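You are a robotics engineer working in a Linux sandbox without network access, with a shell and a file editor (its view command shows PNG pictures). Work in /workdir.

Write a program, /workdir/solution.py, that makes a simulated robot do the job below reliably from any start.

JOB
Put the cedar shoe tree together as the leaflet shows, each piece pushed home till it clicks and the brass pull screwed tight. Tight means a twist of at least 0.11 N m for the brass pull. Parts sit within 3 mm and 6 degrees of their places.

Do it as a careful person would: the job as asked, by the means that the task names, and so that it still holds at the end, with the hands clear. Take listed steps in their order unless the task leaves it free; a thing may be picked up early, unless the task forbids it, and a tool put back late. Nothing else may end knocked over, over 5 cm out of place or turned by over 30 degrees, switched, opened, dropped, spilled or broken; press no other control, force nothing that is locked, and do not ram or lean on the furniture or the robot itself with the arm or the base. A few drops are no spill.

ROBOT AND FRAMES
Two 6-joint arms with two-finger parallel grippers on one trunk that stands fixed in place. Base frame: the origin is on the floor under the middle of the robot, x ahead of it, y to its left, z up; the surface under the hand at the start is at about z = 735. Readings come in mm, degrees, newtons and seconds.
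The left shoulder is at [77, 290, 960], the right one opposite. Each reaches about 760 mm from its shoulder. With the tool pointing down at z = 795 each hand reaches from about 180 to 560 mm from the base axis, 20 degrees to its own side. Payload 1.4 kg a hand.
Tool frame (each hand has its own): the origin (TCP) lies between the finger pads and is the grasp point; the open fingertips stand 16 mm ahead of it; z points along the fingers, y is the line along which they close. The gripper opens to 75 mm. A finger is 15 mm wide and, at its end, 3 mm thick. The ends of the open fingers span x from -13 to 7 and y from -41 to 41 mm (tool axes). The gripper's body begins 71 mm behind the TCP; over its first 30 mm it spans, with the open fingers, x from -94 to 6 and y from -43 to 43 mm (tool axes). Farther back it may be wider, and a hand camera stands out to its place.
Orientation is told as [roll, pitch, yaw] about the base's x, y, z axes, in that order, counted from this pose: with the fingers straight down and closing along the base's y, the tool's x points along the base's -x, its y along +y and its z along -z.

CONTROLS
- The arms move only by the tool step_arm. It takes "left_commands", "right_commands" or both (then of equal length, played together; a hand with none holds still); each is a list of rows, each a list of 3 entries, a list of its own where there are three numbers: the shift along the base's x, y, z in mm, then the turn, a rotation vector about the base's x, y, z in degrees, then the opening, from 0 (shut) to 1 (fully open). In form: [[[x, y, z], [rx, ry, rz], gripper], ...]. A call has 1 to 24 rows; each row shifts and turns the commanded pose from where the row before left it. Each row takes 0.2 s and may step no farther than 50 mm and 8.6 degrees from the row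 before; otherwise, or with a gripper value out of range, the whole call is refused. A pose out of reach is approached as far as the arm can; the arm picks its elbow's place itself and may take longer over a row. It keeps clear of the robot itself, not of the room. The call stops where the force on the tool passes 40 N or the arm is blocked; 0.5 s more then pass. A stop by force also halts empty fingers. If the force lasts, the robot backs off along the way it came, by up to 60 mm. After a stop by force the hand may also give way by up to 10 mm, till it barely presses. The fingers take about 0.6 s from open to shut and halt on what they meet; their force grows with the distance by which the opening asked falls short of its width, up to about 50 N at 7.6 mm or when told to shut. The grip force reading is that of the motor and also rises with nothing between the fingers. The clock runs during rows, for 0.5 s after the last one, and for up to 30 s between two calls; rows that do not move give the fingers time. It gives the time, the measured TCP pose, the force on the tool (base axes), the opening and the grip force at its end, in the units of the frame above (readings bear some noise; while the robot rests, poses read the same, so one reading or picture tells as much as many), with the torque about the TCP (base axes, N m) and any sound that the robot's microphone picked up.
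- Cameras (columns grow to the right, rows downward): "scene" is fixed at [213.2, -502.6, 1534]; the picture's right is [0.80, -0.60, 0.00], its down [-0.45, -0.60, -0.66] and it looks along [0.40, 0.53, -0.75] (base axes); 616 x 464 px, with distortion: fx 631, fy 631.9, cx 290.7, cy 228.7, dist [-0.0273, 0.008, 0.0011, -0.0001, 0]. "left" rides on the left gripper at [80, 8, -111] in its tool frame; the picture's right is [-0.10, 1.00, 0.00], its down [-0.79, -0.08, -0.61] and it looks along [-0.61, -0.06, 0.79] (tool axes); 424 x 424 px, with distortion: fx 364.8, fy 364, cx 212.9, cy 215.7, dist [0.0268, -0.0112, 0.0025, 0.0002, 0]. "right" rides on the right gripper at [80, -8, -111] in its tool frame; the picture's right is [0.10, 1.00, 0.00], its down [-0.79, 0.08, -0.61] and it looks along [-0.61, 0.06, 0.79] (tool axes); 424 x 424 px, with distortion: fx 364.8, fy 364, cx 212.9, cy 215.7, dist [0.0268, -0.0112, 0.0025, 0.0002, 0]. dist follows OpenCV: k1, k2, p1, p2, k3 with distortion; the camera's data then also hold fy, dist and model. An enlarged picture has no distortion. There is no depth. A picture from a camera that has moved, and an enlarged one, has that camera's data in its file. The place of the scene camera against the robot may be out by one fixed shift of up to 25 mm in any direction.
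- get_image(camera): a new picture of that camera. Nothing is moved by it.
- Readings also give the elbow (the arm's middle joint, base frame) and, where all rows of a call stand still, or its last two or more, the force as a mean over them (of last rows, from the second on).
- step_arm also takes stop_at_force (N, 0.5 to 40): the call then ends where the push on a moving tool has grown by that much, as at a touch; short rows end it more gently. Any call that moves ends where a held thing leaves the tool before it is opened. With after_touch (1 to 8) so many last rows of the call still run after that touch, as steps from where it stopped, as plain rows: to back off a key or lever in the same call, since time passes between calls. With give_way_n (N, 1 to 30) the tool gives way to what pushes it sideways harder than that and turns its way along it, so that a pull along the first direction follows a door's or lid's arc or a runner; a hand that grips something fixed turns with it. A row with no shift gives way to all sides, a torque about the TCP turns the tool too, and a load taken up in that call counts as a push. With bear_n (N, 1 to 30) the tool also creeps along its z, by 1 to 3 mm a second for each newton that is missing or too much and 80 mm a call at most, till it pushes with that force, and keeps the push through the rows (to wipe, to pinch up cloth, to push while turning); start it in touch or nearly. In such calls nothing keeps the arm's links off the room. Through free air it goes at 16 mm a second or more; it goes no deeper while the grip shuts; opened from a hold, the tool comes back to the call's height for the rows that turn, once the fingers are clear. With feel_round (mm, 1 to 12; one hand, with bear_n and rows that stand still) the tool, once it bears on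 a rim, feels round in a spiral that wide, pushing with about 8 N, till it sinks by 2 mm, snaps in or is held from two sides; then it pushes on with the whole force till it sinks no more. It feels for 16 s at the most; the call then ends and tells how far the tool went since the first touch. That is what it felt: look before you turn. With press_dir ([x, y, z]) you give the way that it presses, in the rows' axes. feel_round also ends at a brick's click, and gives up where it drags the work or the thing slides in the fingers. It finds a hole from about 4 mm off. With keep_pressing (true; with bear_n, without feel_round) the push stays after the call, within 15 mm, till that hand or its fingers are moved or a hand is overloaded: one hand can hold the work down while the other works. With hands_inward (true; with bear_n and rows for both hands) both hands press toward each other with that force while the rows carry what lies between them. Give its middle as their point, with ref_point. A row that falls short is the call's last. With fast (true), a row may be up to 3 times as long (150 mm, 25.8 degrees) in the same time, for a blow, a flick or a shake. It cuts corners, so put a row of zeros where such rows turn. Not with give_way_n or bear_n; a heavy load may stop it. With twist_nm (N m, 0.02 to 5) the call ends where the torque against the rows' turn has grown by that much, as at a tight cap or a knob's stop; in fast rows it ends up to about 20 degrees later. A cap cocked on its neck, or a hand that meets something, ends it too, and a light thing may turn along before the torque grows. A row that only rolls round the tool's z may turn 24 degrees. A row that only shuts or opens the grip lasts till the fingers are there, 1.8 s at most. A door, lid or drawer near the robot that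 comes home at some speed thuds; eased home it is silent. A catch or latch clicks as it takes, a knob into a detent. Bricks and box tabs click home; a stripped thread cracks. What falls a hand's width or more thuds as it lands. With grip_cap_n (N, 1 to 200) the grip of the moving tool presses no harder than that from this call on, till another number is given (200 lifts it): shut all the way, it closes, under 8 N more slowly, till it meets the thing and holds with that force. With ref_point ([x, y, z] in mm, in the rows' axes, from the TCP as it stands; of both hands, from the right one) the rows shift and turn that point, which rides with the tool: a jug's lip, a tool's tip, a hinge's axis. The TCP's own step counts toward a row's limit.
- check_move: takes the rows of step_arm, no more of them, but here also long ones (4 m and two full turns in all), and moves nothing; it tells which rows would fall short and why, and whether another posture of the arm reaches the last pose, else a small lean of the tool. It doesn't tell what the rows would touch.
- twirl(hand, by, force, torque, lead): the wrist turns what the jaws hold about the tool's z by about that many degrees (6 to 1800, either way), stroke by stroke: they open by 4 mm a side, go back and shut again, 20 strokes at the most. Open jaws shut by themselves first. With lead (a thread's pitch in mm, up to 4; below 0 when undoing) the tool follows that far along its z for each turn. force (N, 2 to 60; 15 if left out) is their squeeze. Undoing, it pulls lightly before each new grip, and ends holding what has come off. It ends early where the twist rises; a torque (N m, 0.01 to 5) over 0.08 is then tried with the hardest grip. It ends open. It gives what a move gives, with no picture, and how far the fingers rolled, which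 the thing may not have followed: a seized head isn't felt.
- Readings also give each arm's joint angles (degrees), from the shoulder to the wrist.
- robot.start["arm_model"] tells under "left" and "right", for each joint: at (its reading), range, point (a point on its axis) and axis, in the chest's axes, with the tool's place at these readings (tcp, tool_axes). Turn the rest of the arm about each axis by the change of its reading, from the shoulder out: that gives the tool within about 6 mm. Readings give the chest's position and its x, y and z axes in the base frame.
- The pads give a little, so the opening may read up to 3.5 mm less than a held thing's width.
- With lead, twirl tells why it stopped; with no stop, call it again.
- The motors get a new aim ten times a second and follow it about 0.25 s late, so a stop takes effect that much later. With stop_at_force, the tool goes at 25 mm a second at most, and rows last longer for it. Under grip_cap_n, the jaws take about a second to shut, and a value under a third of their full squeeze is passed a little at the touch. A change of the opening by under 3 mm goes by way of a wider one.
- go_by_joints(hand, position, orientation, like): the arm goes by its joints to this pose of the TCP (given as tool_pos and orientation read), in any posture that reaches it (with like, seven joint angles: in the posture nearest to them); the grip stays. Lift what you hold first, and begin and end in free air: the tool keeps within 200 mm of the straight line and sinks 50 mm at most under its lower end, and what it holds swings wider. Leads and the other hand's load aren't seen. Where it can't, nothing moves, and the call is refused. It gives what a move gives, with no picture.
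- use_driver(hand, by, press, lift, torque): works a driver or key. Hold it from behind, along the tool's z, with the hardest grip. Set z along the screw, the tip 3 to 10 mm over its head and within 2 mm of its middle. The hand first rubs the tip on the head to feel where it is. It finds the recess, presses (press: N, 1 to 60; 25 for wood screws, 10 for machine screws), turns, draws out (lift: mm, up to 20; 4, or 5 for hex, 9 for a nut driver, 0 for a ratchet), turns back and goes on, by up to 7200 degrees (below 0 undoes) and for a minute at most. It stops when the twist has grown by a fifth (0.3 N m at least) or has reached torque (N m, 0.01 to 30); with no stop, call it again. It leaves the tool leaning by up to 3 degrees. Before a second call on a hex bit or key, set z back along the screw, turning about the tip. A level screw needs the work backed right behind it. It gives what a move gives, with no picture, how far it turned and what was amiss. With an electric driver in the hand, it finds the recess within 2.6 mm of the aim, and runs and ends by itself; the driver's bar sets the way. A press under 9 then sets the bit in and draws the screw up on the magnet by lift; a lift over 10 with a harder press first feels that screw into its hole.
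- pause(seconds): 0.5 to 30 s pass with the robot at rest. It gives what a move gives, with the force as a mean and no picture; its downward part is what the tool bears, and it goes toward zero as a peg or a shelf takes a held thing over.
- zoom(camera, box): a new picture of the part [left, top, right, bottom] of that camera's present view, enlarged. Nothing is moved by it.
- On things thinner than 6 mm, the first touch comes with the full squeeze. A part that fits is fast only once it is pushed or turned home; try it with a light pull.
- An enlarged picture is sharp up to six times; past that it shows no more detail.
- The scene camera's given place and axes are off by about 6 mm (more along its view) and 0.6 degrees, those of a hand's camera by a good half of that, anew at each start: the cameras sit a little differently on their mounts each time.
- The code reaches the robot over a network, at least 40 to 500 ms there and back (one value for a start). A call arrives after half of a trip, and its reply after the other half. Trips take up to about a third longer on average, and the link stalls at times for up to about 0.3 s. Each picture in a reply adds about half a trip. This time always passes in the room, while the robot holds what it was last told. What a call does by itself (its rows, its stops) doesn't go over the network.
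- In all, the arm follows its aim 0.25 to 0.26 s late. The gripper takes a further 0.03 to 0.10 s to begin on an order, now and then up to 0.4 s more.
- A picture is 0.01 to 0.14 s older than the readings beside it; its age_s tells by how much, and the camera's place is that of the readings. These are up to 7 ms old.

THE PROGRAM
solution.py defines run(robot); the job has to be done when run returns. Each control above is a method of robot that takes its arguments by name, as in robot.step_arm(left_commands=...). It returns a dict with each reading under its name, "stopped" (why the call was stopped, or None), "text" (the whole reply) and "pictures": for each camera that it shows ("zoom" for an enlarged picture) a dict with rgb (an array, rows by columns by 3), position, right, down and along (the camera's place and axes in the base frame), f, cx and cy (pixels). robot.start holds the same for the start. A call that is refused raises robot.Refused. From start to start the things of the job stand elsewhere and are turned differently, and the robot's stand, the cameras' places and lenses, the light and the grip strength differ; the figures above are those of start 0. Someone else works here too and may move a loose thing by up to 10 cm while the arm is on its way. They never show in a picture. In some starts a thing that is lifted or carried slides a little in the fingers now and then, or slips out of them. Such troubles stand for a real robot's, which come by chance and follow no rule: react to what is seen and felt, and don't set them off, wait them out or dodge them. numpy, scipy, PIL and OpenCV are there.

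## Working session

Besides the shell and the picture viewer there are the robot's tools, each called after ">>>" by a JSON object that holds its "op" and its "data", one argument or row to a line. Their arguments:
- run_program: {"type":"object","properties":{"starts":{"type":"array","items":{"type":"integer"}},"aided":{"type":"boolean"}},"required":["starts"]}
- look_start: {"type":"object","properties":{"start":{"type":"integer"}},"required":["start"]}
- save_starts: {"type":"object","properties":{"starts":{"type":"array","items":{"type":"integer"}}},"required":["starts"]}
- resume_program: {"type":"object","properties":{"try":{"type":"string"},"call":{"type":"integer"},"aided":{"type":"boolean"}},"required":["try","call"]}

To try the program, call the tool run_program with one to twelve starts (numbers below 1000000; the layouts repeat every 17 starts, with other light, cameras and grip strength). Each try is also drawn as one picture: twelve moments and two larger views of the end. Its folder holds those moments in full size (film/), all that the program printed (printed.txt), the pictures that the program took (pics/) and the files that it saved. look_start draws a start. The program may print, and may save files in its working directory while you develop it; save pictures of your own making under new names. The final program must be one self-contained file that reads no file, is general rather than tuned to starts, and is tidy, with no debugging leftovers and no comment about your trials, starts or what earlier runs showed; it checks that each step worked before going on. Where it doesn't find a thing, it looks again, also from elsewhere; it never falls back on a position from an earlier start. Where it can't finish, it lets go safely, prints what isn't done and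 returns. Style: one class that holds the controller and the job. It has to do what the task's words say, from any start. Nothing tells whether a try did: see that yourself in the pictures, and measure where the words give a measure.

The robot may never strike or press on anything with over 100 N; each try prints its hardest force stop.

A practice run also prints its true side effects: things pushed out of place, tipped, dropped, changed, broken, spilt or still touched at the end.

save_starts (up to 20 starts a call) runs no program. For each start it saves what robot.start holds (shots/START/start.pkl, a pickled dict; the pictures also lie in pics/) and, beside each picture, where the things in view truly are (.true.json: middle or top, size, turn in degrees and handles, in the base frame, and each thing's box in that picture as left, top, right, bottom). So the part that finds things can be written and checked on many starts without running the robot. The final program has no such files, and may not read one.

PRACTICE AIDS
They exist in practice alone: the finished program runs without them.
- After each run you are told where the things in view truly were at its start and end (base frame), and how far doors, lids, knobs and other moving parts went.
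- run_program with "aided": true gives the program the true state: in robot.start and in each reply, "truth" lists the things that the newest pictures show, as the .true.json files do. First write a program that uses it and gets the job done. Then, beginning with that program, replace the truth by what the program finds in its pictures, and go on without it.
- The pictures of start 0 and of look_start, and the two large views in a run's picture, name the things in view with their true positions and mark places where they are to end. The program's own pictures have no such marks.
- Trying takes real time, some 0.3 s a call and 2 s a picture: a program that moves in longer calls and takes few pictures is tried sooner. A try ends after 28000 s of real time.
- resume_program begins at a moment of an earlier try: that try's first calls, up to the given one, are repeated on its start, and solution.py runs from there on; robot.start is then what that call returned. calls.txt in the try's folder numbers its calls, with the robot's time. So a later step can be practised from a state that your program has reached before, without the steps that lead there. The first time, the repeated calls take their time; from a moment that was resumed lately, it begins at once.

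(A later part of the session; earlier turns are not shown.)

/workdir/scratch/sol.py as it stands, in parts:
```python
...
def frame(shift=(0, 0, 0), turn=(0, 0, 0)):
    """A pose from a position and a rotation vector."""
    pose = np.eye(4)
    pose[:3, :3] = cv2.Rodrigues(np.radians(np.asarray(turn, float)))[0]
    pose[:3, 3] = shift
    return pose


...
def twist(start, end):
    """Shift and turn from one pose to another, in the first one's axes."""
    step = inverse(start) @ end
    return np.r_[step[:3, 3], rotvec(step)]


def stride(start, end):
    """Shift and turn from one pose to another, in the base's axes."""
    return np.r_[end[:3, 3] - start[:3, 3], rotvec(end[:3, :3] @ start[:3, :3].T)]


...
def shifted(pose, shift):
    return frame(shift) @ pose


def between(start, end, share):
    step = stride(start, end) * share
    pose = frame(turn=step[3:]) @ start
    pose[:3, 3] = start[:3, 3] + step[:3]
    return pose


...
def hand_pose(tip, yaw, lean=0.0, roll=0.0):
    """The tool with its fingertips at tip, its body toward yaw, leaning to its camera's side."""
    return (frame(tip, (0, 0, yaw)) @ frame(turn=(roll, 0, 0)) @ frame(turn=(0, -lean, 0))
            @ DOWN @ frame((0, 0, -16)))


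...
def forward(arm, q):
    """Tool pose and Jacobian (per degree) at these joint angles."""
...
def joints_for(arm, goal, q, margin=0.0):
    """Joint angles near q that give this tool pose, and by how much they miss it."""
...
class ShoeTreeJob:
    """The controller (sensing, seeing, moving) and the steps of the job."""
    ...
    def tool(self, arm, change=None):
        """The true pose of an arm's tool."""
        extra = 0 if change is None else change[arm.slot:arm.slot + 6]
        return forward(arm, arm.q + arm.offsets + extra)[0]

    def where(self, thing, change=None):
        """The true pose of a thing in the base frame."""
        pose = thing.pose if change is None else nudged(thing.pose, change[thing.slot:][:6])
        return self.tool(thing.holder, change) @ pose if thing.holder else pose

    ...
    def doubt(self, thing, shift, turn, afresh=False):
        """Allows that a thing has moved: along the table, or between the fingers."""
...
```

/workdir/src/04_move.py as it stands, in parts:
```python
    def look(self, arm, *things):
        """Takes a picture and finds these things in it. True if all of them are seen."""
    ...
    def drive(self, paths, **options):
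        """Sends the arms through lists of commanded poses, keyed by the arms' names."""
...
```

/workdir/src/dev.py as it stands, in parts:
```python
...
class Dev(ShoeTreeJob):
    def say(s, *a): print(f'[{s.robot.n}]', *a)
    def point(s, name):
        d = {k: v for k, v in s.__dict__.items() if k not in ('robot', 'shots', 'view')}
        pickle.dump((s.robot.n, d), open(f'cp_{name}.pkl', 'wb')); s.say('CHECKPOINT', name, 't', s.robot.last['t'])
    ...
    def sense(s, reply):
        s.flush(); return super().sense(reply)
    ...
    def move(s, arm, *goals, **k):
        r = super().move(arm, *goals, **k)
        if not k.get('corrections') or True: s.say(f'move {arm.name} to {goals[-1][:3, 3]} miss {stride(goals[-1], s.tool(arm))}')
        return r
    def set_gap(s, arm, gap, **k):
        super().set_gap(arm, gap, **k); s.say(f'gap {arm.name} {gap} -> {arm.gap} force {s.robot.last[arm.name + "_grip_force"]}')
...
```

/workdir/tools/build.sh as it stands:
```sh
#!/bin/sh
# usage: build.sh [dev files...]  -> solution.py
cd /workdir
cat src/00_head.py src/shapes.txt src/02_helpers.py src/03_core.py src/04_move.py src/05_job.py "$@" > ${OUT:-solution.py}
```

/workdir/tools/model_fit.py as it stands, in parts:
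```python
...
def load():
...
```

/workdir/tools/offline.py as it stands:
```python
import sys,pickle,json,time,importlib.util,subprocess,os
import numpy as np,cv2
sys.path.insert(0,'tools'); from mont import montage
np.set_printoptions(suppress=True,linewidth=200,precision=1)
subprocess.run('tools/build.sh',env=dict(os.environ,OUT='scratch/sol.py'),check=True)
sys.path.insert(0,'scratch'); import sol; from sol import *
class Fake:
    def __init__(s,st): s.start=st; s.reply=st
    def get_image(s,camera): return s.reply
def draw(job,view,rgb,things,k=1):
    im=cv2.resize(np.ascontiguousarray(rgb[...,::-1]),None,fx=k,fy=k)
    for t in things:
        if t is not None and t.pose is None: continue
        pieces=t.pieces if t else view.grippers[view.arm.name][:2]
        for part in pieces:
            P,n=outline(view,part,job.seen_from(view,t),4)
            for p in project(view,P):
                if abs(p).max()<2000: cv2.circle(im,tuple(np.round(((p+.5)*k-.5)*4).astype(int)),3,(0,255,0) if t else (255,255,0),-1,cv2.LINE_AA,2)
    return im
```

View /workdir/scratch/a.png

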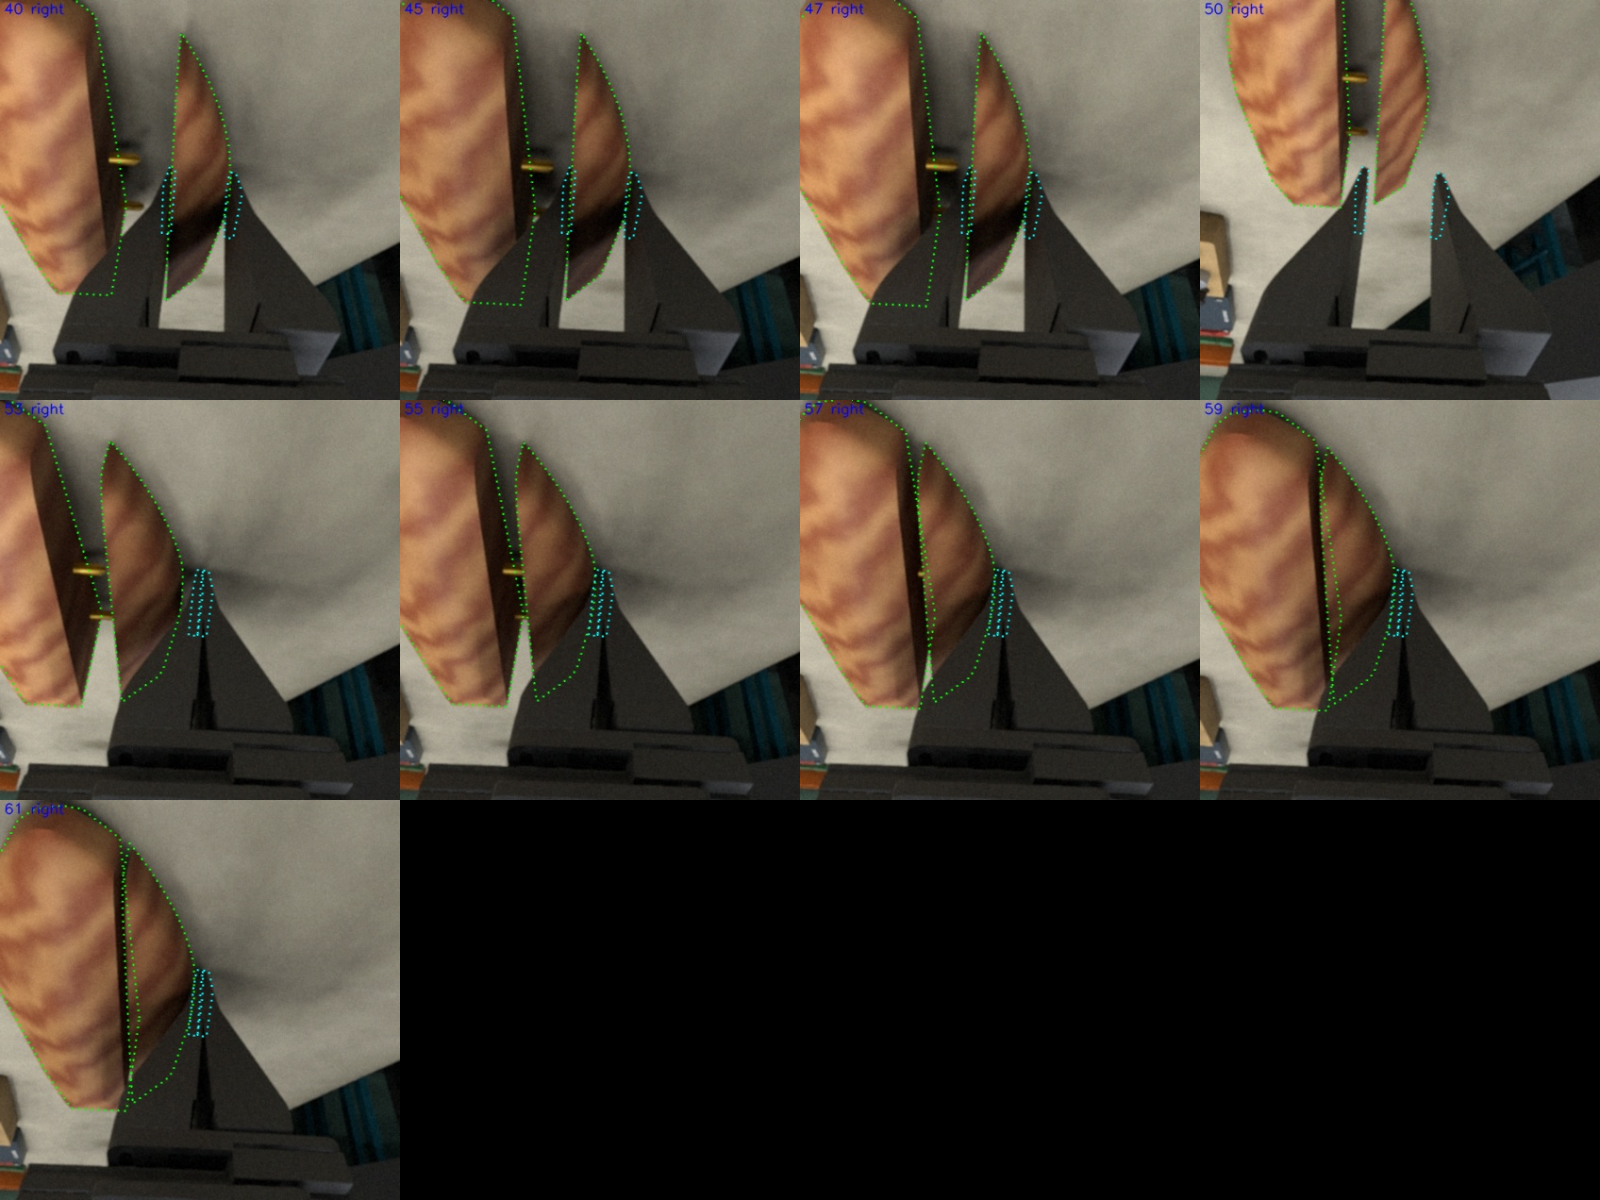

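```bash
cd /workdir; cat > tools/lag.py <<'E'
__import__('sys').path.insert(0,'tools')
from offline import *
np.set_printoptions(precision=2,formatter={'float':lambda v:'%6.2f'%v})
d=sys.argv[1]; s=int(d.split('start')[1].strip('/'))%17; h=sys.argv[2]
st=pickle.load(open(f'shots/{s}/start.pkl','rb')); job=ShoeTreeJob(Fake(st)); arm=getattr(job,h); cmd=arm.read; n0=0
if len(sys.argv)>3:
    n0,D=pickle.load(open(sys.argv[3],'rb')); job.__dict__.update(D); arm=getattr(job,h); cmd=arm.command
else:
    n0,D=pickle.load(open(d+'/cp_end.pkl','rb')); a=D[h]; n0=0
    for k in 'zero axes points zero_pose'.split(): setattr(arm,k,getattr(a,k))
for i,(name,kw,out) in enumerate(pickle.load(open(d+'/log.pkl','rb'))):
    if name!='step_arm' or h+'_commands' not in kw: continue
    q0=arm.q.copy(); job.sense(out); hist=[cmd]
    for a,w,g in kw[h+'_commands']:
        p=cmd[:3,3]+a; cmd=frame(turn=w)@cmd; cmd[:3,3]=p; hist.append(cmd)
    qc=joints_for(arm,cmd,arm.q)[0]; qp=joints_for(arm,hist[0],arm.q)[0]
    print('%3d %2d'%(n0+i+1,len(hist)-1),'cmd',qc-qp,'moved',arm.q-q0,'lag',qc-arm.q)
E
python3 tools/lag.py runs/010_start2 right runs/009_start2/cp_toe.pkl
cat > src/x3.py <<'E'
RESUME='/workdir/runs/010_start2/cp_pushed.pkl'
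def rel(j):
    r=twist(j.where(j.toe), j.where(j.wing)); j.say('REL wing', r); return r
def experiment(j):
    R=j.right
    j.move(R, j.tool(R)@frame((0,0,0)), shifted(j.where(j.toe) @ hand_pose((42,-50,5),180,20,0),(0,0,0)), j.where(j.toe) @ hand_pose((42,-50,60),180,20,0))
    R.opening=1
    G=hand_pose((8,-5,6),180,20,0)
    j.move(R, j.where(j.toe) @ G @ frame((0,0,-60)))
    j.doubt(j.wing,2,2); j.doubt(j.toe,2,2); j.look(R, j.wing, j.toe); rel(j)
    j.move(R, j.where(j.toe) @ G, speed=10, corrections=1)
    j.look(R, j.wing, j.toe); rel(j); j.point('round')
    for f in 5,10,15,20,25,30,40,60:
        j.set_gap(R,0,grip_cap_n=f,rows=3)
        if j.clicks: break
    j.doubt(j.wing,2,2); j.doubt(j.toe,2,2); j.look(R, j.wing, j.toe); rel(j); j.point('squeezed')
    j.set_gap(R,75); j.move(R, j.tool(R)@frame((0,0,-60)))
    j.doubt(j.wing,2,2); j.doubt(j.toe,2,2); j.look(R, j.wing, j.toe); rel(j)
E
tools/build.sh src/dev.py src/x3.py
```

```text
 30 10 cmd [-28.11  -2.35   4.82  -6.27   4.99  16.95] moved [-28.10  -2.71   4.88  -5.99   4.50  16.54] lag [ -0.03   0.01   0.01  -0.26   0.22   0.30]
 32  5 cmd [  5.26   6.58  -1.43  -6.09   0.97   4.83] moved [  5.37   6.04  -1.72  -5.98   1.15   5.22] lag [ -0.15   0.55   0.29  -0.38   0.05  -0.09]
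 34  8 cmd [  2.79   9.39  -0.56  -9.85   0.56   2.74] moved [  2.53   9.84  -0.63  -9.66   0.45   2.30] lag [  0.12   0.10   0.36  -0.58   0.16   0.36]
 35  3 cmd [ -0.57  -1.15   1.07  -0.20  -0.19   0.06] moved [ -0.37  -0.70   1.37  -1.03  -0.12   0.14] lag [ -0.08  -0.36   0.07   0.25   0.09   0.29]
 36  3 cmd [  0.52   0.94  -1.30   1.23   0.22  -0.48] moved [  0.25   0.32  -1.35   1.71   0.02  -0.25] lag [  0.19   0.27   0.12  -0.22   0.29   0.06]
 37  1 cmd [  0.00   0.00   0.00   0.00   0.00   0.00] moved [  0.14   0.16  -0.12   0.11   0.39  -0.02] lag [  0.05   0.11   0.24  -0.33  -0.11   0.07]
 39 17 cmd [ 34.45  -9.46  15.10  -2.82  -1.85  -9.31] moved [ 34.38  -9.85  14.91  -2.25  -1.90  -9.44] lag [  0.12   0.49   0.43  -0.90  -0.06   0.20]
 41  4 cmd [ -0.32   1.90  -2.31  -0.31  -0.09  -0.46] moved [ -0.21   1.99  -1.92  -0.63   0.01  -0.40] lag [  0.01   0.40   0.04  -0.58  -0.15   0.14]
 42  3 cmd [  0.41  -0.79   0.61   0.72  -0.14   0.48] moved [  0.16  -0.25   0.71   0.19  -0.06   0.14] lag [  0.26  -0.14  -0.05  -0.05  -0.24   0.48]
 43  3 cmd [ -0.41   0.86  -1.09   0.13  -0.08  -0.46] moved [ -0.11   0.31  -1.54   0.63   0.04  -0.02] lag [ -0.03   0.41   0.39  -0.55  -0.36   0.05]
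 44  3 cmd [  0.43  -0.85   1.44  -0.90  -0.13  -0.03] moved [  0.22  -0.25   1.61  -1.17  -0.21  -0.22] lag [  0.17  -0.19   0.22  -0.28  -0.27   0.23]
 46  3 cmd [ -0.02   1.19  -0.90  -0.08   0.63   0.63] moved [ -0.06   0.33  -0.55   0.09   0.32   0.72] lag [  0.21   0.67  -0.12  -0.46   0.03   0.14]
 48  3 cmd [  0.00   0.00   0.00   0.00   0.00   0.00] moved [  0.10   0.04  -0.03  -0.01  -0.00  -0.00] lag [  0.11   0.64  -0.09  -0.46   0.03   0.14]
 49  8 cmd [ -0.12  -9.43  -3.53  12.51  -0.15   0.28] moved [ -0.15  -8.40  -3.62  12.20  -0.08   0.00] lag [  0.14  -0.39   0.01  -0.15  -0.04   0.42]
 51 10 cmd [  0.93   5.55  10.54 -16.23  -0.05   1.17] moved [  0.97   4.43  10.57 -15.76  -0.03   1.14] lag [  0.10   0.73  -0.02  -0.62  -0.07   0.45]
 52  3 cmd [  0.18   0.41  -1.03  -0.08   0.15   0.11] moved [  0.29   0.67  -0.80  -0.10   0.24   0.33] lag [ -0.01   0.47  -0.25  -0.60  -0.16   0.22]
 54  8 cmd [ -1.46   1.39  -2.63   2.07  -0.64  -1.54] moved [ -1.35   1.55  -2.91   1.70  -0.46  -1.16] lag [ -0.12   0.31   0.03  -0.23  -0.34  -0.16]
 56  5 cmd [ -0.41   0.77  -1.28   0.55   0.28  -0.10] moved [ -0.54   0.79  -1.12   0.27  -0.00  -0.40] lag [  0.02   0.29  -0.13   0.04  -0.06   0.14]
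 58  4 cmd [ -0.64   0.60  -1.18   0.84  -0.14  -0.98] moved [ -0.72   0.39  -0.94   1.09  -0.19  -0.84] lag [  0.10   0.50  -0.36  -0.21  -0.02  -0.00]
 60  5 cmd [ -0.14   0.71  -1.28   0.85  -0.32  -0.84] moved [ -0.13   0.77  -1.31   1.03  -0.38  -0.92] lag [  0.09   0.44  -0.33  -0.38   0.04   0.07]
```

>>> {"op": "resume_program", "data": {
  "try": "010_start2",
  "call": 61,
  "aided": true
}}

```text
start 2: the program ran to its end; ended at 104 s after 18 calls; force stops 0; side effects: none; picture: runs/011_start2/film.png
truly, at the start (base frame, mm): cedar toe block middle [549.0, -249.0, 761.0], turned -168.0 degrees; cedar side wing middle [442.0, -255.0, 759.0], turned -78.0 degrees; brass tube middle [459.0, -73.0, 753.0], turned -170.0 degrees; brass tube middle [498.0, -65.0, 753.0], turned -170.0 degrees; cedar heel block middle [518.0, 44.0, 760.0], turned 18.0 degrees; brass pull middle [443.0, -459.0, 749.0], turned -68.0 degrees; pivot pin middle [430.0, 128.0, 759.0], turned 180.0 degrees; last pin middle [430.0, 180.0, 773.0], turned 180.0 degrees; pin block middle [430.0, 180.0, 749.0], turned -90.0 degrees; pivot pin middle [430.0, 232.0, 759.0], turned 180.0 degrees; tube rest middle [479.0, -69.0, 744.0], turned -80.0 degrees; knurled nut middle [505.0, 175.0, 744.0], turned 180.0 degrees; tie bar middle [567.0, 175.0, 740.0], turned -88.0 degrees; shoe tree leaflet middle [690.0, -186.0, 868.0], turned -91.0 degrees
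truly, at the end (base frame, mm): cedar toe block middle [371.0, -78.0, 761.0], turned -163.0 degrees; cedar side wing middle [330.0, -81.0, 759.0], turned -62.0 degrees; brass tube middle [459.0, -73.0, 753.0], turned -170.0 degrees; brass tube middle [498.0, -65.0, 753.0], turned -170.0 degrees; cedar heel block middle [518.0, 44.0, 760.0], turned 18.0 degrees; tube rest middle [479.0, -69.0, 744.0], turned -80.0 degrees; pivot pin middle [430.0, 128.0, 759.0], turned 180.0 degrees; pivot pin middle [430.0, 232.0, 759.0], turned 180.0 degrees; last pin middle [430.0, 180.0, 773.0], turned 180.0 degrees; pin block middle [430.0, 180.0, 749.0], turned -90.0 degrees; knurled nut middle [505.0, 175.0, 744.0], turned 180.0 degrees; height ring middle [505.0, 235.0, 741.0], turned 180.0 degrees; tie bar middle [567.0, 175.0, 740.0], turned -88.0 degrees; shoe tree leaflet middle [690.0, -186.0, 868.0], turned -91.0 degrees
[62] move right to [300.8 -78.7 810. ] miss [ 1.8  0.2 -0.6  0.3  0.1 -0.2]
[63] move right to [341.  -54.5 812.4] miss [ 0.8  1.7  1.1  0.3  0.2 -0.1]
[64] track right side wing: True q=1.00 shown=0.36 n=79 [-1.1  1.3 -1.  -0.1 -0.1 -0.8] vs truth [-7.1  4.8  0. ] 20.3
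[64] track right toe block: True q=0.94 shown=0.35 n=90 [-0.4  1.6 -0.3 -0.1 -0.  -0.3] vs truth [-5.8  5.   0. ] 0.7
[64] REL wing [ 0.4 -2.2  0.   0.   0.  -0.4]
[66] move right to [338.  -33.1 756. ] miss [-0.2 -0.4 -1.4 -0.   0.1 -0.3]
[66] move right to [338.  -33.1 756. ] miss [-0.2 -0.4 -1.4 -0.   0.1 -0.3]
[67] track right side wing: True q=0.73 shown=0.44 n=91 [-1.8 -1.6 -0.2 -0.1 -0.1  0.3] vs truth [-6.9  5.8  0. ] 18.4
[67] track right toe block: True q=0.92 shown=0.36 n=86 [-0.8 -0.   0.2 -0.  -0.   0. ] vs truth [-5.1  6.3  0. ] 1.0
[67] REL wing [ 0.7 -2.3  0.   0.   0.  -0.6]
[67] CHECKPOINT round t 86.9
  [68] step_arm: heard: snap 
[68] gap right 0 -> 71.0 force 7.8
[69] gap right 0 -> 71.0 force 7.6
[70] gap right 0 -> 70.7 force 16.3
[71] gap right 0 -> 70.7 force 16.6
[72] gap right 0 -> 70.6 force 23.1
[73] gap right 0 -> 70.6 force 30.0
[74] gap right 0 -> 70.4 force 35.3
[75] gap right 0 -> 70.2 force 58.8
[76] track right side wing: True q=0.87 shown=0.41 n=84 [-0.7  1.3 -0.2 -0.1 -0.1 -0.5] vs truth [-5.6  6.4  0. ] -20.1
[76] track right toe block: True q=0.86 shown=0.33 n=80 [-0.3  0.1  0.1 -0.   0.   0.2] vs truth [-4.6  7.   0. ] 131.3
[76] REL wing [ 0.4 -0.9  0.   0.   0.  -1.4]
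[76] CHECKPOINT squeezed t 101.5
[77] gap right 75 -> 75.0 force 0.1
[78] move right to [345.4 -54.  811.1] miss [-0.6 -0.2 -2.4 -0.5  0.3 -0.2]
[79] track right side wing: True q=1.00 shown=0.39 n=85 [ 1.   0.5 -0.3 -0.  -0.  -0.1] vs truth [-4.7  6.9  0. ] 25.9
[79] track right toe block: True q=0.93 shown=0.35 n=90 [ 1.8  0.9  0.4  0.  -0.  -0.5] vs truth [-3.   6.6  0. ] 8.9
[79] REL wing [-0.2 -1.1  0.   0.   0.  -0.8]
[79] CHECKPOINT end t 104.1
```

```bash
cd /workdir; cat > src/x4.py <<'E'
RESUME='/workdir/runs/011_start2/cp_end.pkl'
def experiment(j):
    np.set_printoptions(precision=2,formatter={'float':lambda v:'%6.2f'%v})
    R=j.right
    j.move(R, shifted(j.tool(R),(0,0,20)))
    q0=joints_for(R,R.command,R.q)[0]
    def go(dq,n=1,still=2,tag=''):
        a=R.command; b=forward(R,q0+dq)[0]
        j.drive({'right':[between(a,b,(i+1)/n) for i in range(n)]+[b]*still})
        print(tag,'cmd',dq,'lag',q0+dq-R.q, 'F',np.array(j.robot.last['right_force']))
    for k in range(3): go(np.zeros(6),tag='still')
    for k in (1,2,3):
        for v in (.4,.8,1.2,1.6,1.2,.8,.4,0):
            go(np.eye(6)[k]*v)
        print()
    for n in (1,6):
        for v in (1,0,1,0):
            go(v*np.array([1,-1,1.5,-1,1,1]),n=n,tag=str(n))
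        go(np.zeros(6),tag='s')
        print()
E
tools/build.sh src/dev.py src/x4.py
```

```text
(no output)
```

>>> {"op": "resume_program", "data": {
  "try": "011_start2",
  "call": 79,
  "aided": true
}}

```text
start 2: the program ran to its end; ended at 154 s after 38 calls; force stops 0; side effects: none; picture: runs/012_start2/film.png
truly, at the start (base frame, mm): cedar toe block middle [549.0, -249.0, 761.0], turned -168.0 degrees; cedar side wing middle [442.0, -255.0, 759.0], turned -78.0 degrees; brass tube middle [459.0, -73.0, 753.0], turned -170.0 degrees; brass tube middle [498.0, -65.0, 753.0], turned -170.0 degrees; cedar heel block middle [518.0, 44.0, 760.0], turned 18.0 degrees; brass pull middle [443.0, -459.0, 749.0], turned -68.0 degrees; pivot pin middle [430.0, 128.0, 759.0], turned 180.0 degrees; last pin middle [430.0, 180.0, 773.0], turned 180.0 degrees; pin block middle [430.0, 180.0, 749.0], turned -90.0 degrees; pivot pin middle [430.0, 232.0, 759.0], turned 180.0 degrees; tube rest middle [479.0, -69.0, 744.0], turned -80.0 degrees; knurled nut middle [505.0, 175.0, 744.0], turned 180.0 degrees; tie bar middle [567.0, 175.0, 740.0], turned -88.0 degrees; shoe tree leaflet middle [690.0, -186.0, 868.0], turned -91.0 degrees
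truly, at the end (base frame, mm): cedar toe block middle [371.0, -78.0, 761.0], turned -163.0 degrees; cedar side wing middle [330.0, -81.0, 759.0], turned -62.0 degrees; brass tube middle [459.0, -73.0, 753.0], turned -170.0 degrees; brass tube middle [498.0, -65.0, 753.0], turned -170.0 degrees; cedar heel block middle [518.0, 44.0, 760.0], turned 18.0 degrees; tube rest middle [479.0, -69.0, 744.0], turned -80.0 degrees; pivot pin middle [430.0, 128.0, 759.0], turned 180.0 degrees; pivot pin middle [430.0, 232.0, 759.0], turned 180.0 degrees; last pin middle [430.0, 180.0, 773.0], turned 180.0 degrees; pin block middle [430.0, 180.0, 749.0], turned -90.0 degrees; knurled nut middle [505.0, 175.0, 744.0], turned 180.0 degrees; height ring middle [505.0, 235.0, 741.0], turned 180.0 degrees; tie bar middle [567.0, 175.0, 740.0], turned -88.0 degrees; shoe tree leaflet middle [690.0, -186.0, 868.0], turned -91.0 degrees
0   0.80   0.00]
 cmd [  0.00   0.00   0.40   0.00   0.00   0.00] lag [ -0.14   0.00   0.26  -0.43  -0.10   0.12] F [  1.50   1.00   0.10]
 cmd [  0.00   0.00   0.00   0.00   0.00   0.00] lag [  0.04  -0.05   0.06  -0.32   0.01   0.11] F [ -0.10   0.00  -0.60]

 cmd [  0.00   0.00   0.00   0.40   0.00   0.00] lag [ -0.03  -0.03  -0.04   0.03  -0.05   0.09] F [  0.80   0.20  -0.70]
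 cmd [  0.00   0.00   0.00   0.80   0.00   0.00] lag [ -0.14   0.00   0.04   0.11  -0.07   0.05] F [  0.00   0.60  -0.10]
 cmd [  0.00   0.00   0.00   1.20   0.00   0.00] lag [  0.00  -0.03  -0.00   0.10   0.04   0.14] F [  0.60   0.10  -1.50]
 cmd [  0.00   0.00   0.00   1.60   0.00   0.00] lag [ -0.03  -0.08   0.31  -0.34  -0.05   0.20] F [ -0.50  -0.90   0.60]
 cmd [  0.00   0.00   0.00   1.20   0.00   0.00] lag [ -0.10  -0.06   0.24  -0.30  -0.10   0.20] F [  0.80   0.50   0.30]
 cmd [  0.00   0.00   0.00   0.80   0.00   0.00] lag [ -0.12  -0.09   0.31  -0.74  -0.11   0.18] F [  0.20  -1.00  -0.50]
 cmd [  0.00   0.00   0.00   0.40   0.00   0.00] lag [ -0.06  -0.06   0.31  -0.71   0.03   0.19] F [  0.70   0.70  -0.50]
 cmd [  0.00   0.00   0.00   0.00   0.00   0.00] lag [ -0.09  -0.03   0.25  -0.67  -0.04   0.13] F [  0.30  -0.70  -0.20]

1 cmd [  1.00  -1.00   1.50  -1.00   1.00   1.00] lag [  0.12  -0.79   1.04  -1.28   0.15   0.07] F [  1.20   1.60  -0.90]
1 cmd [  0.00  -0.00   0.00  -0.00   0.00   0.00] lag [ -0.01   0.27   0.12  -0.32  -0.17  -0.05] F [ -0.10   0.10   0.00]
1 cmd [  1.00  -1.00   1.50  -1.00   1.00   1.00] lag [  0.22  -0.36   0.25  -0.53   0.11   0.43] F [  1.20   1.30  -1.10]
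1 cmd [  0.00  -0.00   0.00  -0.00   0.00   0.00] lag [ -0.48   0.32   0.34  -0.45  -0.47  -0.24] F [  0.60  -0.10   0.20]
s cmd [  0.00   0.00   0.00   0.00   0.00   0.00] lag [ -0.33   0.25   0.42  -0.47  -0.46  -0.18] F [ -1.20  -0.10  -0.40]

6 cmd [  1.00  -1.00   1.50  -1.00   1.00   1.00] lag [  0.04  -0.58   0.62  -0.68  -0.11   0.46] F [  1.50   0.60   0.50]
6 cmd [  0.00  -0.00   0.00  -0.00   0.00   0.00] lag [  0.05   0.27   0.17  -0.15  -0.15  -0.06] F [  1.20   1.10   0.30]
6 cmd [  1.00  -1.00   1.50  -1.00   1.00   1.00] lag [  0.33  -0.62   0.85  -1.10   0.44   0.58] F [  1.70   0.90   0.90]
6 cmd [  0.00  -0.00   0.00  -0.00   0.00   0.00] lag [ -0.19   0.35  -0.53  -0.02  -0.39  -0.12] F [ -0.90   0.20   0.10]
s cmd [  0.00   0.00   0.00   0.00   0.00   0.00] lag [ -0.20   0.42  -0.61   0.09  -0.43  -0.16] F [ -1.00  -0.20  -0.70]

[117] CHECKPOINT end t 154.1
```

```bash
cd /workdir; cat runs/012_start2/printed.txt | cut -c1-160 | head -32; python3 - <<'E'
import pickle
L=pickle.load(open('runs/012_start2/log.pkl','rb'))
for n,kw,o in L[:8]: print(o['right_joint angles'],o['right_tool_pos'],o['right_orientation'])
print(L[2][2]['text'])
E
```

```text
[80] move right to [344.60 -54.34 828.70] miss [ -0.07   0.66   0.59   0.04  -0.15   0.07]
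still cmd [  0.00   0.00   0.00   0.00   0.00   0.00] lag [ -0.17  -0.70   0.38  -0.22  -0.14  -0.29] F [ -0.50   0.40  -0.20]
still cmd [  0.00   0.00   0.00   0.00   0.00   0.00] lag [ -0.16  -0.72   0.41  -0.23  -0.14  -0.28] F [ -0.10   0.30  -1.60]
still cmd [  0.00   0.00   0.00   0.00   0.00   0.00] lag [ -0.16  -0.71   0.42  -0.25  -0.14  -0.28] F [  0.40   0.60  -1.60]
 cmd [  0.00   0.40   0.00   0.00   0.00   0.00] lag [ -0.24  -0.30   0.24  -0.21  -0.07  -0.13] F [  0.20  -0.40   0.20]
 cmd [  0.00   0.80   0.00   0.00   0.00   0.00] lag [ -0.26   0.08   0.25  -0.24  -0.16  -0.14] F [ -0.80  -0.10   0.40]
 cmd [  0.00   1.20   0.00   0.00   0.00   0.00] lag [ -0.14   0.35   0.14  -0.16   0.02  -0.07] F [ -1.40  -0.10   0.90]
 cmd [  0.00   1.60   0.00   0.00   0.00   0.00] lag [ -0.19   0.17   0.16  -0.16  -0.07  -0.04] F [ -0.50   0.00   0.00]
 cmd [  0.00   1.20   0.00   0.00   0.00   0.00] lag [ -0.19  -0.15   0.25  -0.22  -0.11  -0.07] F [ -0.20   0.10   0.60]
 cmd [  0.00   0.80   0.00   0.00   0.00   0.00] lag [ -0.33  -0.53   0.31  -0.25  -0.25  -0.12] F [ -0.10  -0.70  -0.60]
 cmd [  0.00   0.40   0.00   0.00   0.00   0.00] lag [ -0.12  -0.47   0.26  -0.31  -0.07  -0.04] F [  0.30  -0.70  -0.40]
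 cmd [  0.00   0.00   0.00   0.00   0.00   0.00] lag [ -0.05  -0.59   0.64  -0.75  -0.05  -0.04] F [  0.20   0.70  -0.30]

 cmd [  0.00   0.00   0.40   0.00   0.00   0.00] lag [ -0.03  -0.30   0.40  -0.50  -0.01   0.01] F [  2.00   0.60  -0.40]
 cmd [  0.00   0.00   0.80   0.00   0.00   0.00] lag [ -0.13  -0.22   0.43  -0.53  -0.09  -0.08] F [  0.50   1.20  -0.80]
 cmd [  0.00   0.00   1.20   0.00   0.00   0.00] lag [ -0.02  -0.06   0.24  -0.52  -0.01   0.06] F [  1.50   1.10  -0.30]
 cmd [  0.00   0.00   1.60   0.00   0.00   0.00] lag [ -0.11  -0.10   0.57  -0.49  -0.09  -0.10] F [  0.60   0.50   0.30]
 cmd [  0.00   0.00   1.20   0.00   0.00   0.00] lag [ -0.09  -0.09   0.44  -0.67  -0.03  -0.02] F [ -0.90  -0.40  -1.70]
 cmd [  0.00   0.00   0.80   0.00   0.00   0.00] lag [ -0.02  -0.10   0.10  -0.45  -0.03   0.06] F [  0.60   0.80   0.00]
 cmd [  0.00   0.00   0.40   0.00   0.00   0.00] lag [ -0.14   0.00   0.26  -0.43  -0.10   0.12] F [  1.50   1.00   0.10]
 cmd [  0.00   0.00   0.00   0.00   0.00   0.00] lag [  0.04  -0.05   0.06  -0.32   0.01   0.11] F [ -0.10   0.00  -0.60]

 cmd [  0.00   0.00   0.00   0.40   0.00   0.00] lag [ -0.03  -0.03  -0.04   0.03  -0.05   0.09] F [  0.80   0.20  -0.70]
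 cmd [  0.00   0.00   0.00   0.80   0.00   0.00] lag [ -0.14   0.00   0.04   0.11  -0.07   0.05] F [  0.00   0.60  -0.10]
 cmd [  0.00   0.00   0.00   1.20   0.00   0.00] lag [  0.00  -0.03  -0.00   0.10   0.04   0.14] F [  0.60   0.10  -1.50]
 cmd [  0.00   0.00   0.00   1.60   0.00   0.00] lag [ -0.03  -0.08   0.31  -0.34  -0.05   0.20] F [ -0.50  -0.90   0.60]
 cmd [  0.00   0.00   0.00   1.20   0.00   0.00] lag [ -0.10  -0.06   0.24  -0.30  -0.10   0.20] F [  0.80   0.50   0.30]
 cmd [  0.00   0.00   0.00   0.80   0.00   0.00] lag [ -0.12  -0.09   0.31  -0.74  -0.11   0.18] F [  0.20  -1.00  -0.50]
 cmd [  0.00   0.00   0.00   0.40   0.00   0.00] lag [ -0.06  -0.06   0.31  -0.71   0.03   0.19] F [  0.70   0.70  -0.50]
 cmd [  0.00   0.00   0.00   0.00   0.00   0.00] lag [ -0.09  -0.03   0.25  -0.67  -0.04   0.13] F [  0.30  -0.70  -0.20]

1 cmd [  1.00  -1.00   1.50  -1.00   1.00   1.00] lag [  0.12  -0.79   1.04  -1.28   0.15   0.07] F [  1.20   1.60  -0.90]
[39.7, 26.0, 0.0, 106.6, 36.5, 73.3, -64.4] [349.3, -46.8, 831.4] [-3.0, -19.6, 106.3]
[39.7, 26.0, 0.0, 106.6, 36.5, 73.3, -64.4] [349.3, -46.8, 831.5] [-3.0, -19.6, 106.3]
[39.7, 26.0, 0.0, 106.6, 36.5, 73.3, -64.4] [349.4, -46.8, 831.5] [-3.0, -19.6, 106.3]
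[39.7, 26.0, 0.0, 106.6, 36.5, 73.3, -64.4] [349.4, -46.8, 831.6] [-3.0, -19.6, 106.3]
[39.9, 26.0, 0.0, 106.8, 36.5, 73.3, -64.6] [348.3, -46.8, 830.9] [-2.9, -19.6, 106.5]
[39.8, 26.0, 0.0, 106.8, 36.5, 73.3, -64.6] [348.3, -47.0, 830.8] [-2.9, -19.5, 106.5]
[39.7, 26.2, 0.0, 106.9, 36.3, 73.2, -64.6] [348.1, -47.6, 829.6] [-2.7, -19.6, 106.4]
[39.8, 26.7, 0.0, 106.9, 36.3, 73.3, -64.6] [347.1, -48.3, 826.0] [-2.2, -19.3, 106.3]
t: 108.1
left_tool_pos: [303.8, 294.6, 946.2]
left_orientation: [-1.8, -6.5, 0.7]
left_force: [0.2, -0.1, 0.1]
left_mean force: [-0.12, 0.02, 0.06]
left_ft_torque: [0.01, -0.02, 0.0]
left_finger_gap: 75.0
left_grip_force: 0.0
left_joint angles: [0.0, -2.1, 0.0, 113.6, 62.0, 88.3, 0.7]
left_elbow: [70.0, 300.1, 1224.1]
right_tool_pos: [349.4, -46.8, 831.5]
right_orientation: [-3.0, -19.6, 106.3]
right_force: [-0.1, 0.3, -1.6]
right_mean force: [0.11, 0.62, -0.59]
right_ft_torque: [0.01, -0.04, -0.01]
right_finger_gap: 75.0
right_grip_force: 0.1
right_joint angles: [39.7, 26.0, 0.0, 106.6, 36.5, 73.3, -64.4]
right_elbow: [164.1, -212.9, 1196.9]
right joints allow a turn about the tool's z of: [190.0, -50.0]
chest position: [0.2, 0.0, 959.9]
chest axes: [[1.0, 0.0, 0.0], [0.0, 1.0, 0.0], [0.0, 0.0, 1.0]]
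```

```bash
cd /workdir; cat > scratch/t5.py <<'E'
__import__('sys').path.insert(0,'tools')
from offline import *
np.set_printoptions(precision=2,formatter={'float':lambda v:'%6.2f'%v})
d=sys.argv[1]; h='right'
st=pickle.load(open(f'shots/2/start.pkl','rb')); job=ShoeTreeJob(Fake(st))
n0,D=pickle.load(open(sys.argv[2],'rb')); job.__dict__.update(D); arm=getattr(job,h); cmd=arm.command
for i,(name,kw,out) in enumerate(pickle.load(open(d+'/log.pkl','rb'))):
    if name!='step_arm' or h+'_commands' not in kw: continue
    r0=arm.read; job.sense(out); c0=cmd
    for a,w,g in kw[h+'_commands']:
        p=cmd[:3,3]+a; cmd=frame(turn=w)@cmd; cmd[:3,3]=p
    print('%3d'%(n0+i+1),'cmd',stride(c0,cmd),'moved',stride(r0,arm.read),'lag',stride(arm.read,cmd))
E
python3 scratch/t5.py runs/012_start2 runs/011_start2/cp_end.pkl
```

```text
 80 cmd [ -0.70  -0.46  19.98  -0.14   0.03  -0.04] moved [ -0.15   0.63  20.55   0.05  -0.15   0.07] lag [  0.75  -0.45   3.05   0.46  -0.43   0.13]
 81 cmd [ -0.00   0.00   0.00  -0.00  -0.00  -0.00] moved [  0.00   0.00   0.10   0.00   0.00   0.00] lag [  0.75  -0.45   2.95   0.46  -0.43   0.13]
 82 cmd [  0.00   0.00   0.00   0.00   0.00   0.00] moved [  0.10   0.00   0.00   0.00   0.00   0.00] lag [  0.65  -0.45   2.95   0.46  -0.43   0.13]
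 83 cmd [  0.00   0.00   0.00   0.00   0.00   0.00] moved [  0.00   0.00   0.10   0.00   0.00   0.00] lag [  0.65  -0.45   2.85   0.46  -0.43   0.13]
 84 cmd [ -0.68  -0.56  -2.54  -0.25   0.31   0.00] moved [ -1.10   0.00  -0.70  -0.03   0.09   0.23] lag [  1.07  -1.01   1.01   0.24  -0.21  -0.10]
 85 cmd [ -0.70  -0.58  -2.54  -0.25   0.31   0.00] moved [  0.00  -0.20  -0.10  -0.10  -0.03   0.00] lag [  0.38  -1.39  -1.43   0.08   0.12  -0.10]
 86 cmd [ -0.71  -0.59  -2.53  -0.25   0.31   0.00] moved [ -0.20  -0.60  -1.20   0.04   0.21  -0.03] lag [ -0.13  -1.37  -2.76  -0.22   0.22  -0.07]
 87 cmd [ -0.72  -0.60  -2.52  -0.25   0.31   0.00] moved [ -1.00  -0.70  -3.60  -0.42   0.37   0.07] lag [  0.15  -1.27  -1.68  -0.06   0.16  -0.14]
 88 cmd [  0.72   0.60   2.52   0.25  -0.31  -0.00] moved [  0.40   0.20   0.80   0.03  -0.09  -0.03] lag [  0.47  -0.87   0.04   0.17  -0.05  -0.10]
 89 cmd [  0.71   0.59   2.53   0.25  -0.31  -0.00] moved [ -0.10   0.60   0.40  -0.07  -0.12   0.07] lag [  1.28  -0.89   2.17   0.50  -0.24  -0.17]
 90 cmd [  0.70   0.58   2.54   0.25  -0.31  -0.00] moved [  1.00  -0.30   2.70   0.37  -0.19  -0.10] lag [  0.97  -0.01   2.01   0.38  -0.36  -0.07]
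 91 cmd [  0.68   0.56   2.54   0.25  -0.31  -0.00] moved [  1.20   0.40   3.20   0.15  -0.15  -0.07] lag [  0.45   0.15   1.35   0.49  -0.52  -0.00]
 92 cmd [ -1.96  -1.62  -1.75  -0.25   0.31   0.00] moved [ -1.80  -1.50  -0.80  -0.03   0.09   0.03] lag [  0.29   0.03   0.40   0.26  -0.30  -0.04]
 93 cmd [ -1.97  -1.63  -1.73  -0.25   0.31   0.00] moved [ -2.10  -1.20  -1.10  -0.27   0.22   0.00] lag [  0.42  -0.41  -0.23   0.28  -0.21  -0.04]
 94 cmd [ -1.98  -1.64  -1.71  -0.25   0.31  -0.00] moved [ -2.20  -2.50  -1.50  -0.20   0.33   0.03] lag [  0.64   0.46  -0.44   0.22  -0.24  -0.07]
 95 cmd [ -1.99  -1.65  -1.69  -0.25   0.31  -0.00] moved [ -0.70   0.00  -0.60  -0.12   0.06  -0.07] lag [ -0.65  -1.19  -1.54   0.09   0.01  -0.00]
 96 cmd [  1.99   1.65   1.69   0.25  -0.31   0.00] moved [  0.80   0.70   1.20   0.12  -0.06   0.07] lag [  0.54  -0.24  -1.04   0.22  -0.24  -0.07]
 97 cmd [  1.98   1.64   1.71   0.25  -0.31  -0.00] moved [  1.40   0.50   0.30   0.18  -0.24   0.00] lag [  1.12   0.89   0.37   0.30  -0.30  -0.07]
 98 cmd [  1.97   1.63   1.73   0.25  -0.31  -0.00] moved [  2.60   2.90   3.00   0.38  -0.58   0.17] lag [  0.49  -0.37  -0.90   0.18  -0.03  -0.24]
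 99 cmd [  1.96   1.62   1.75   0.25  -0.31  -0.00] moved [  1.80   0.40   0.60   0.25  -0.12  -0.17] lag [  0.65   0.85   0.25   0.19  -0.22  -0.07]
100 cmd [ -1.31  -1.08  -0.20  -0.25   0.31   0.00] moved [ -0.80  -0.30  -0.30  -0.12   0.06   0.03] lag [  0.14   0.07   0.35   0.06   0.03  -0.10]
101 cmd [ -1.31  -1.09  -0.19  -0.25   0.31   0.00] moved [ -1.00   0.00   0.40  -0.15   0.15   0.07] lag [ -0.17  -1.02  -0.25  -0.05   0.19  -0.17]
102 cmd [ -1.31  -1.09  -0.18  -0.25   0.31   0.00] moved [ -1.20  -1.80  -0.60  -0.23   0.42  -0.03] lag [ -0.28  -0.31   0.17  -0.07   0.07  -0.14]
103 cmd [ -1.31  -1.09  -0.17  -0.25   0.31   0.00] moved [ -1.20  -1.10   0.70  -0.42   0.37   0.07] lag [ -0.40  -0.29  -0.70   0.09   0.01  -0.20]
104 cmd [  1.31   1.09   0.17   0.25  -0.31  -0.00] moved [  0.90   1.20   0.00   0.20  -0.33   0.07] lag [  0.02  -0.41  -0.53   0.15   0.04  -0.27]
105 cmd [  1.31   1.09   0.18   0.25  -0.31  -0.00] moved [  0.10   0.20   0.10   0.00   0.00   0.00] lag [  1.23   0.48  -0.45   0.40  -0.27  -0.27]
106 cmd [  1.31   1.09   0.19   0.25  -0.31  -0.00] moved [  1.50   1.20   0.40   0.40  -0.28  -0.03] lag [  1.04   0.37  -0.65   0.26  -0.30  -0.24]
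107 cmd [  1.31   1.08   0.20   0.25  -0.31  -0.00] moved [  1.10   1.00   0.10   0.20  -0.33  -0.03] lag [  1.25   0.45  -0.55   0.31  -0.28  -0.20]
108 cmd [ -5.60   0.54   0.08  -0.46  -0.67  -0.14] moved [ -4.40   0.40  -1.50  -0.70  -0.11  -0.37] lag [  0.06   0.59   1.03   0.55  -0.84   0.03]
109 cmd [  5.60  -0.54  -0.08   0.46   0.67   0.14] moved [  5.90  -0.30   3.00   0.93  -0.32   0.10] lag [ -0.25   0.35  -2.05   0.08   0.14   0.07]
110 cmd [ -5.60   0.54   0.08  -0.46  -0.67  -0.14] moved [ -5.90  -0.80  -3.40  -0.70  -0.11   0.13] lag [  0.06   1.69   1.43   0.32  -0.42  -0.21]
111 cmd [  5.60  -0.54  -0.08   0.46   0.67   0.14] moved [  5.00   3.10   4.60   0.56  -0.13   0.10] lag [  0.65  -1.95  -3.25   0.22   0.38  -0.17]
112 cmd [  0.00   0.00   0.00   0.00   0.00   0.00] moved [  0.90  -0.60  -0.10   0.00   0.00  -0.10] lag [ -0.25  -1.35  -3.15   0.22   0.38  -0.07]
113 cmd [ -5.60   0.54   0.08  -0.46  -0.67  -0.14] moved [ -5.30  -1.30  -4.40  -0.72  -0.02   0.17] lag [ -0.54   0.49   1.33   0.49  -0.27  -0.37]
114 cmd [  5.60  -0.54  -0.08   0.46   0.67   0.14] moved [  6.30   0.00   3.60   1.01   0.11  -0.37] lag [ -1.25  -0.05  -2.35  -0.07   0.30   0.14]
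115 cmd [ -5.60   0.54   0.08  -0.46  -0.67  -0.14] moved [ -6.30  -0.40  -2.90  -0.74   0.37   0.30] lag [ -0.54   0.89   0.63   0.21  -0.75  -0.31]
116 cmd [  5.60  -0.54  -0.08   0.46   0.67   0.14] moved [  2.80  -1.30   0.40   0.25  -0.12  -0.17] lag [  2.25   1.65   0.15   0.43   0.05  -0.00]
117 cmd [  0.00   0.00   0.00   0.00   0.00   0.00] moved [  0.10   0.00   0.10   0.03  -0.09  -0.03] lag [  2.15   1.65   0.05   0.40   0.14   0.03]
```

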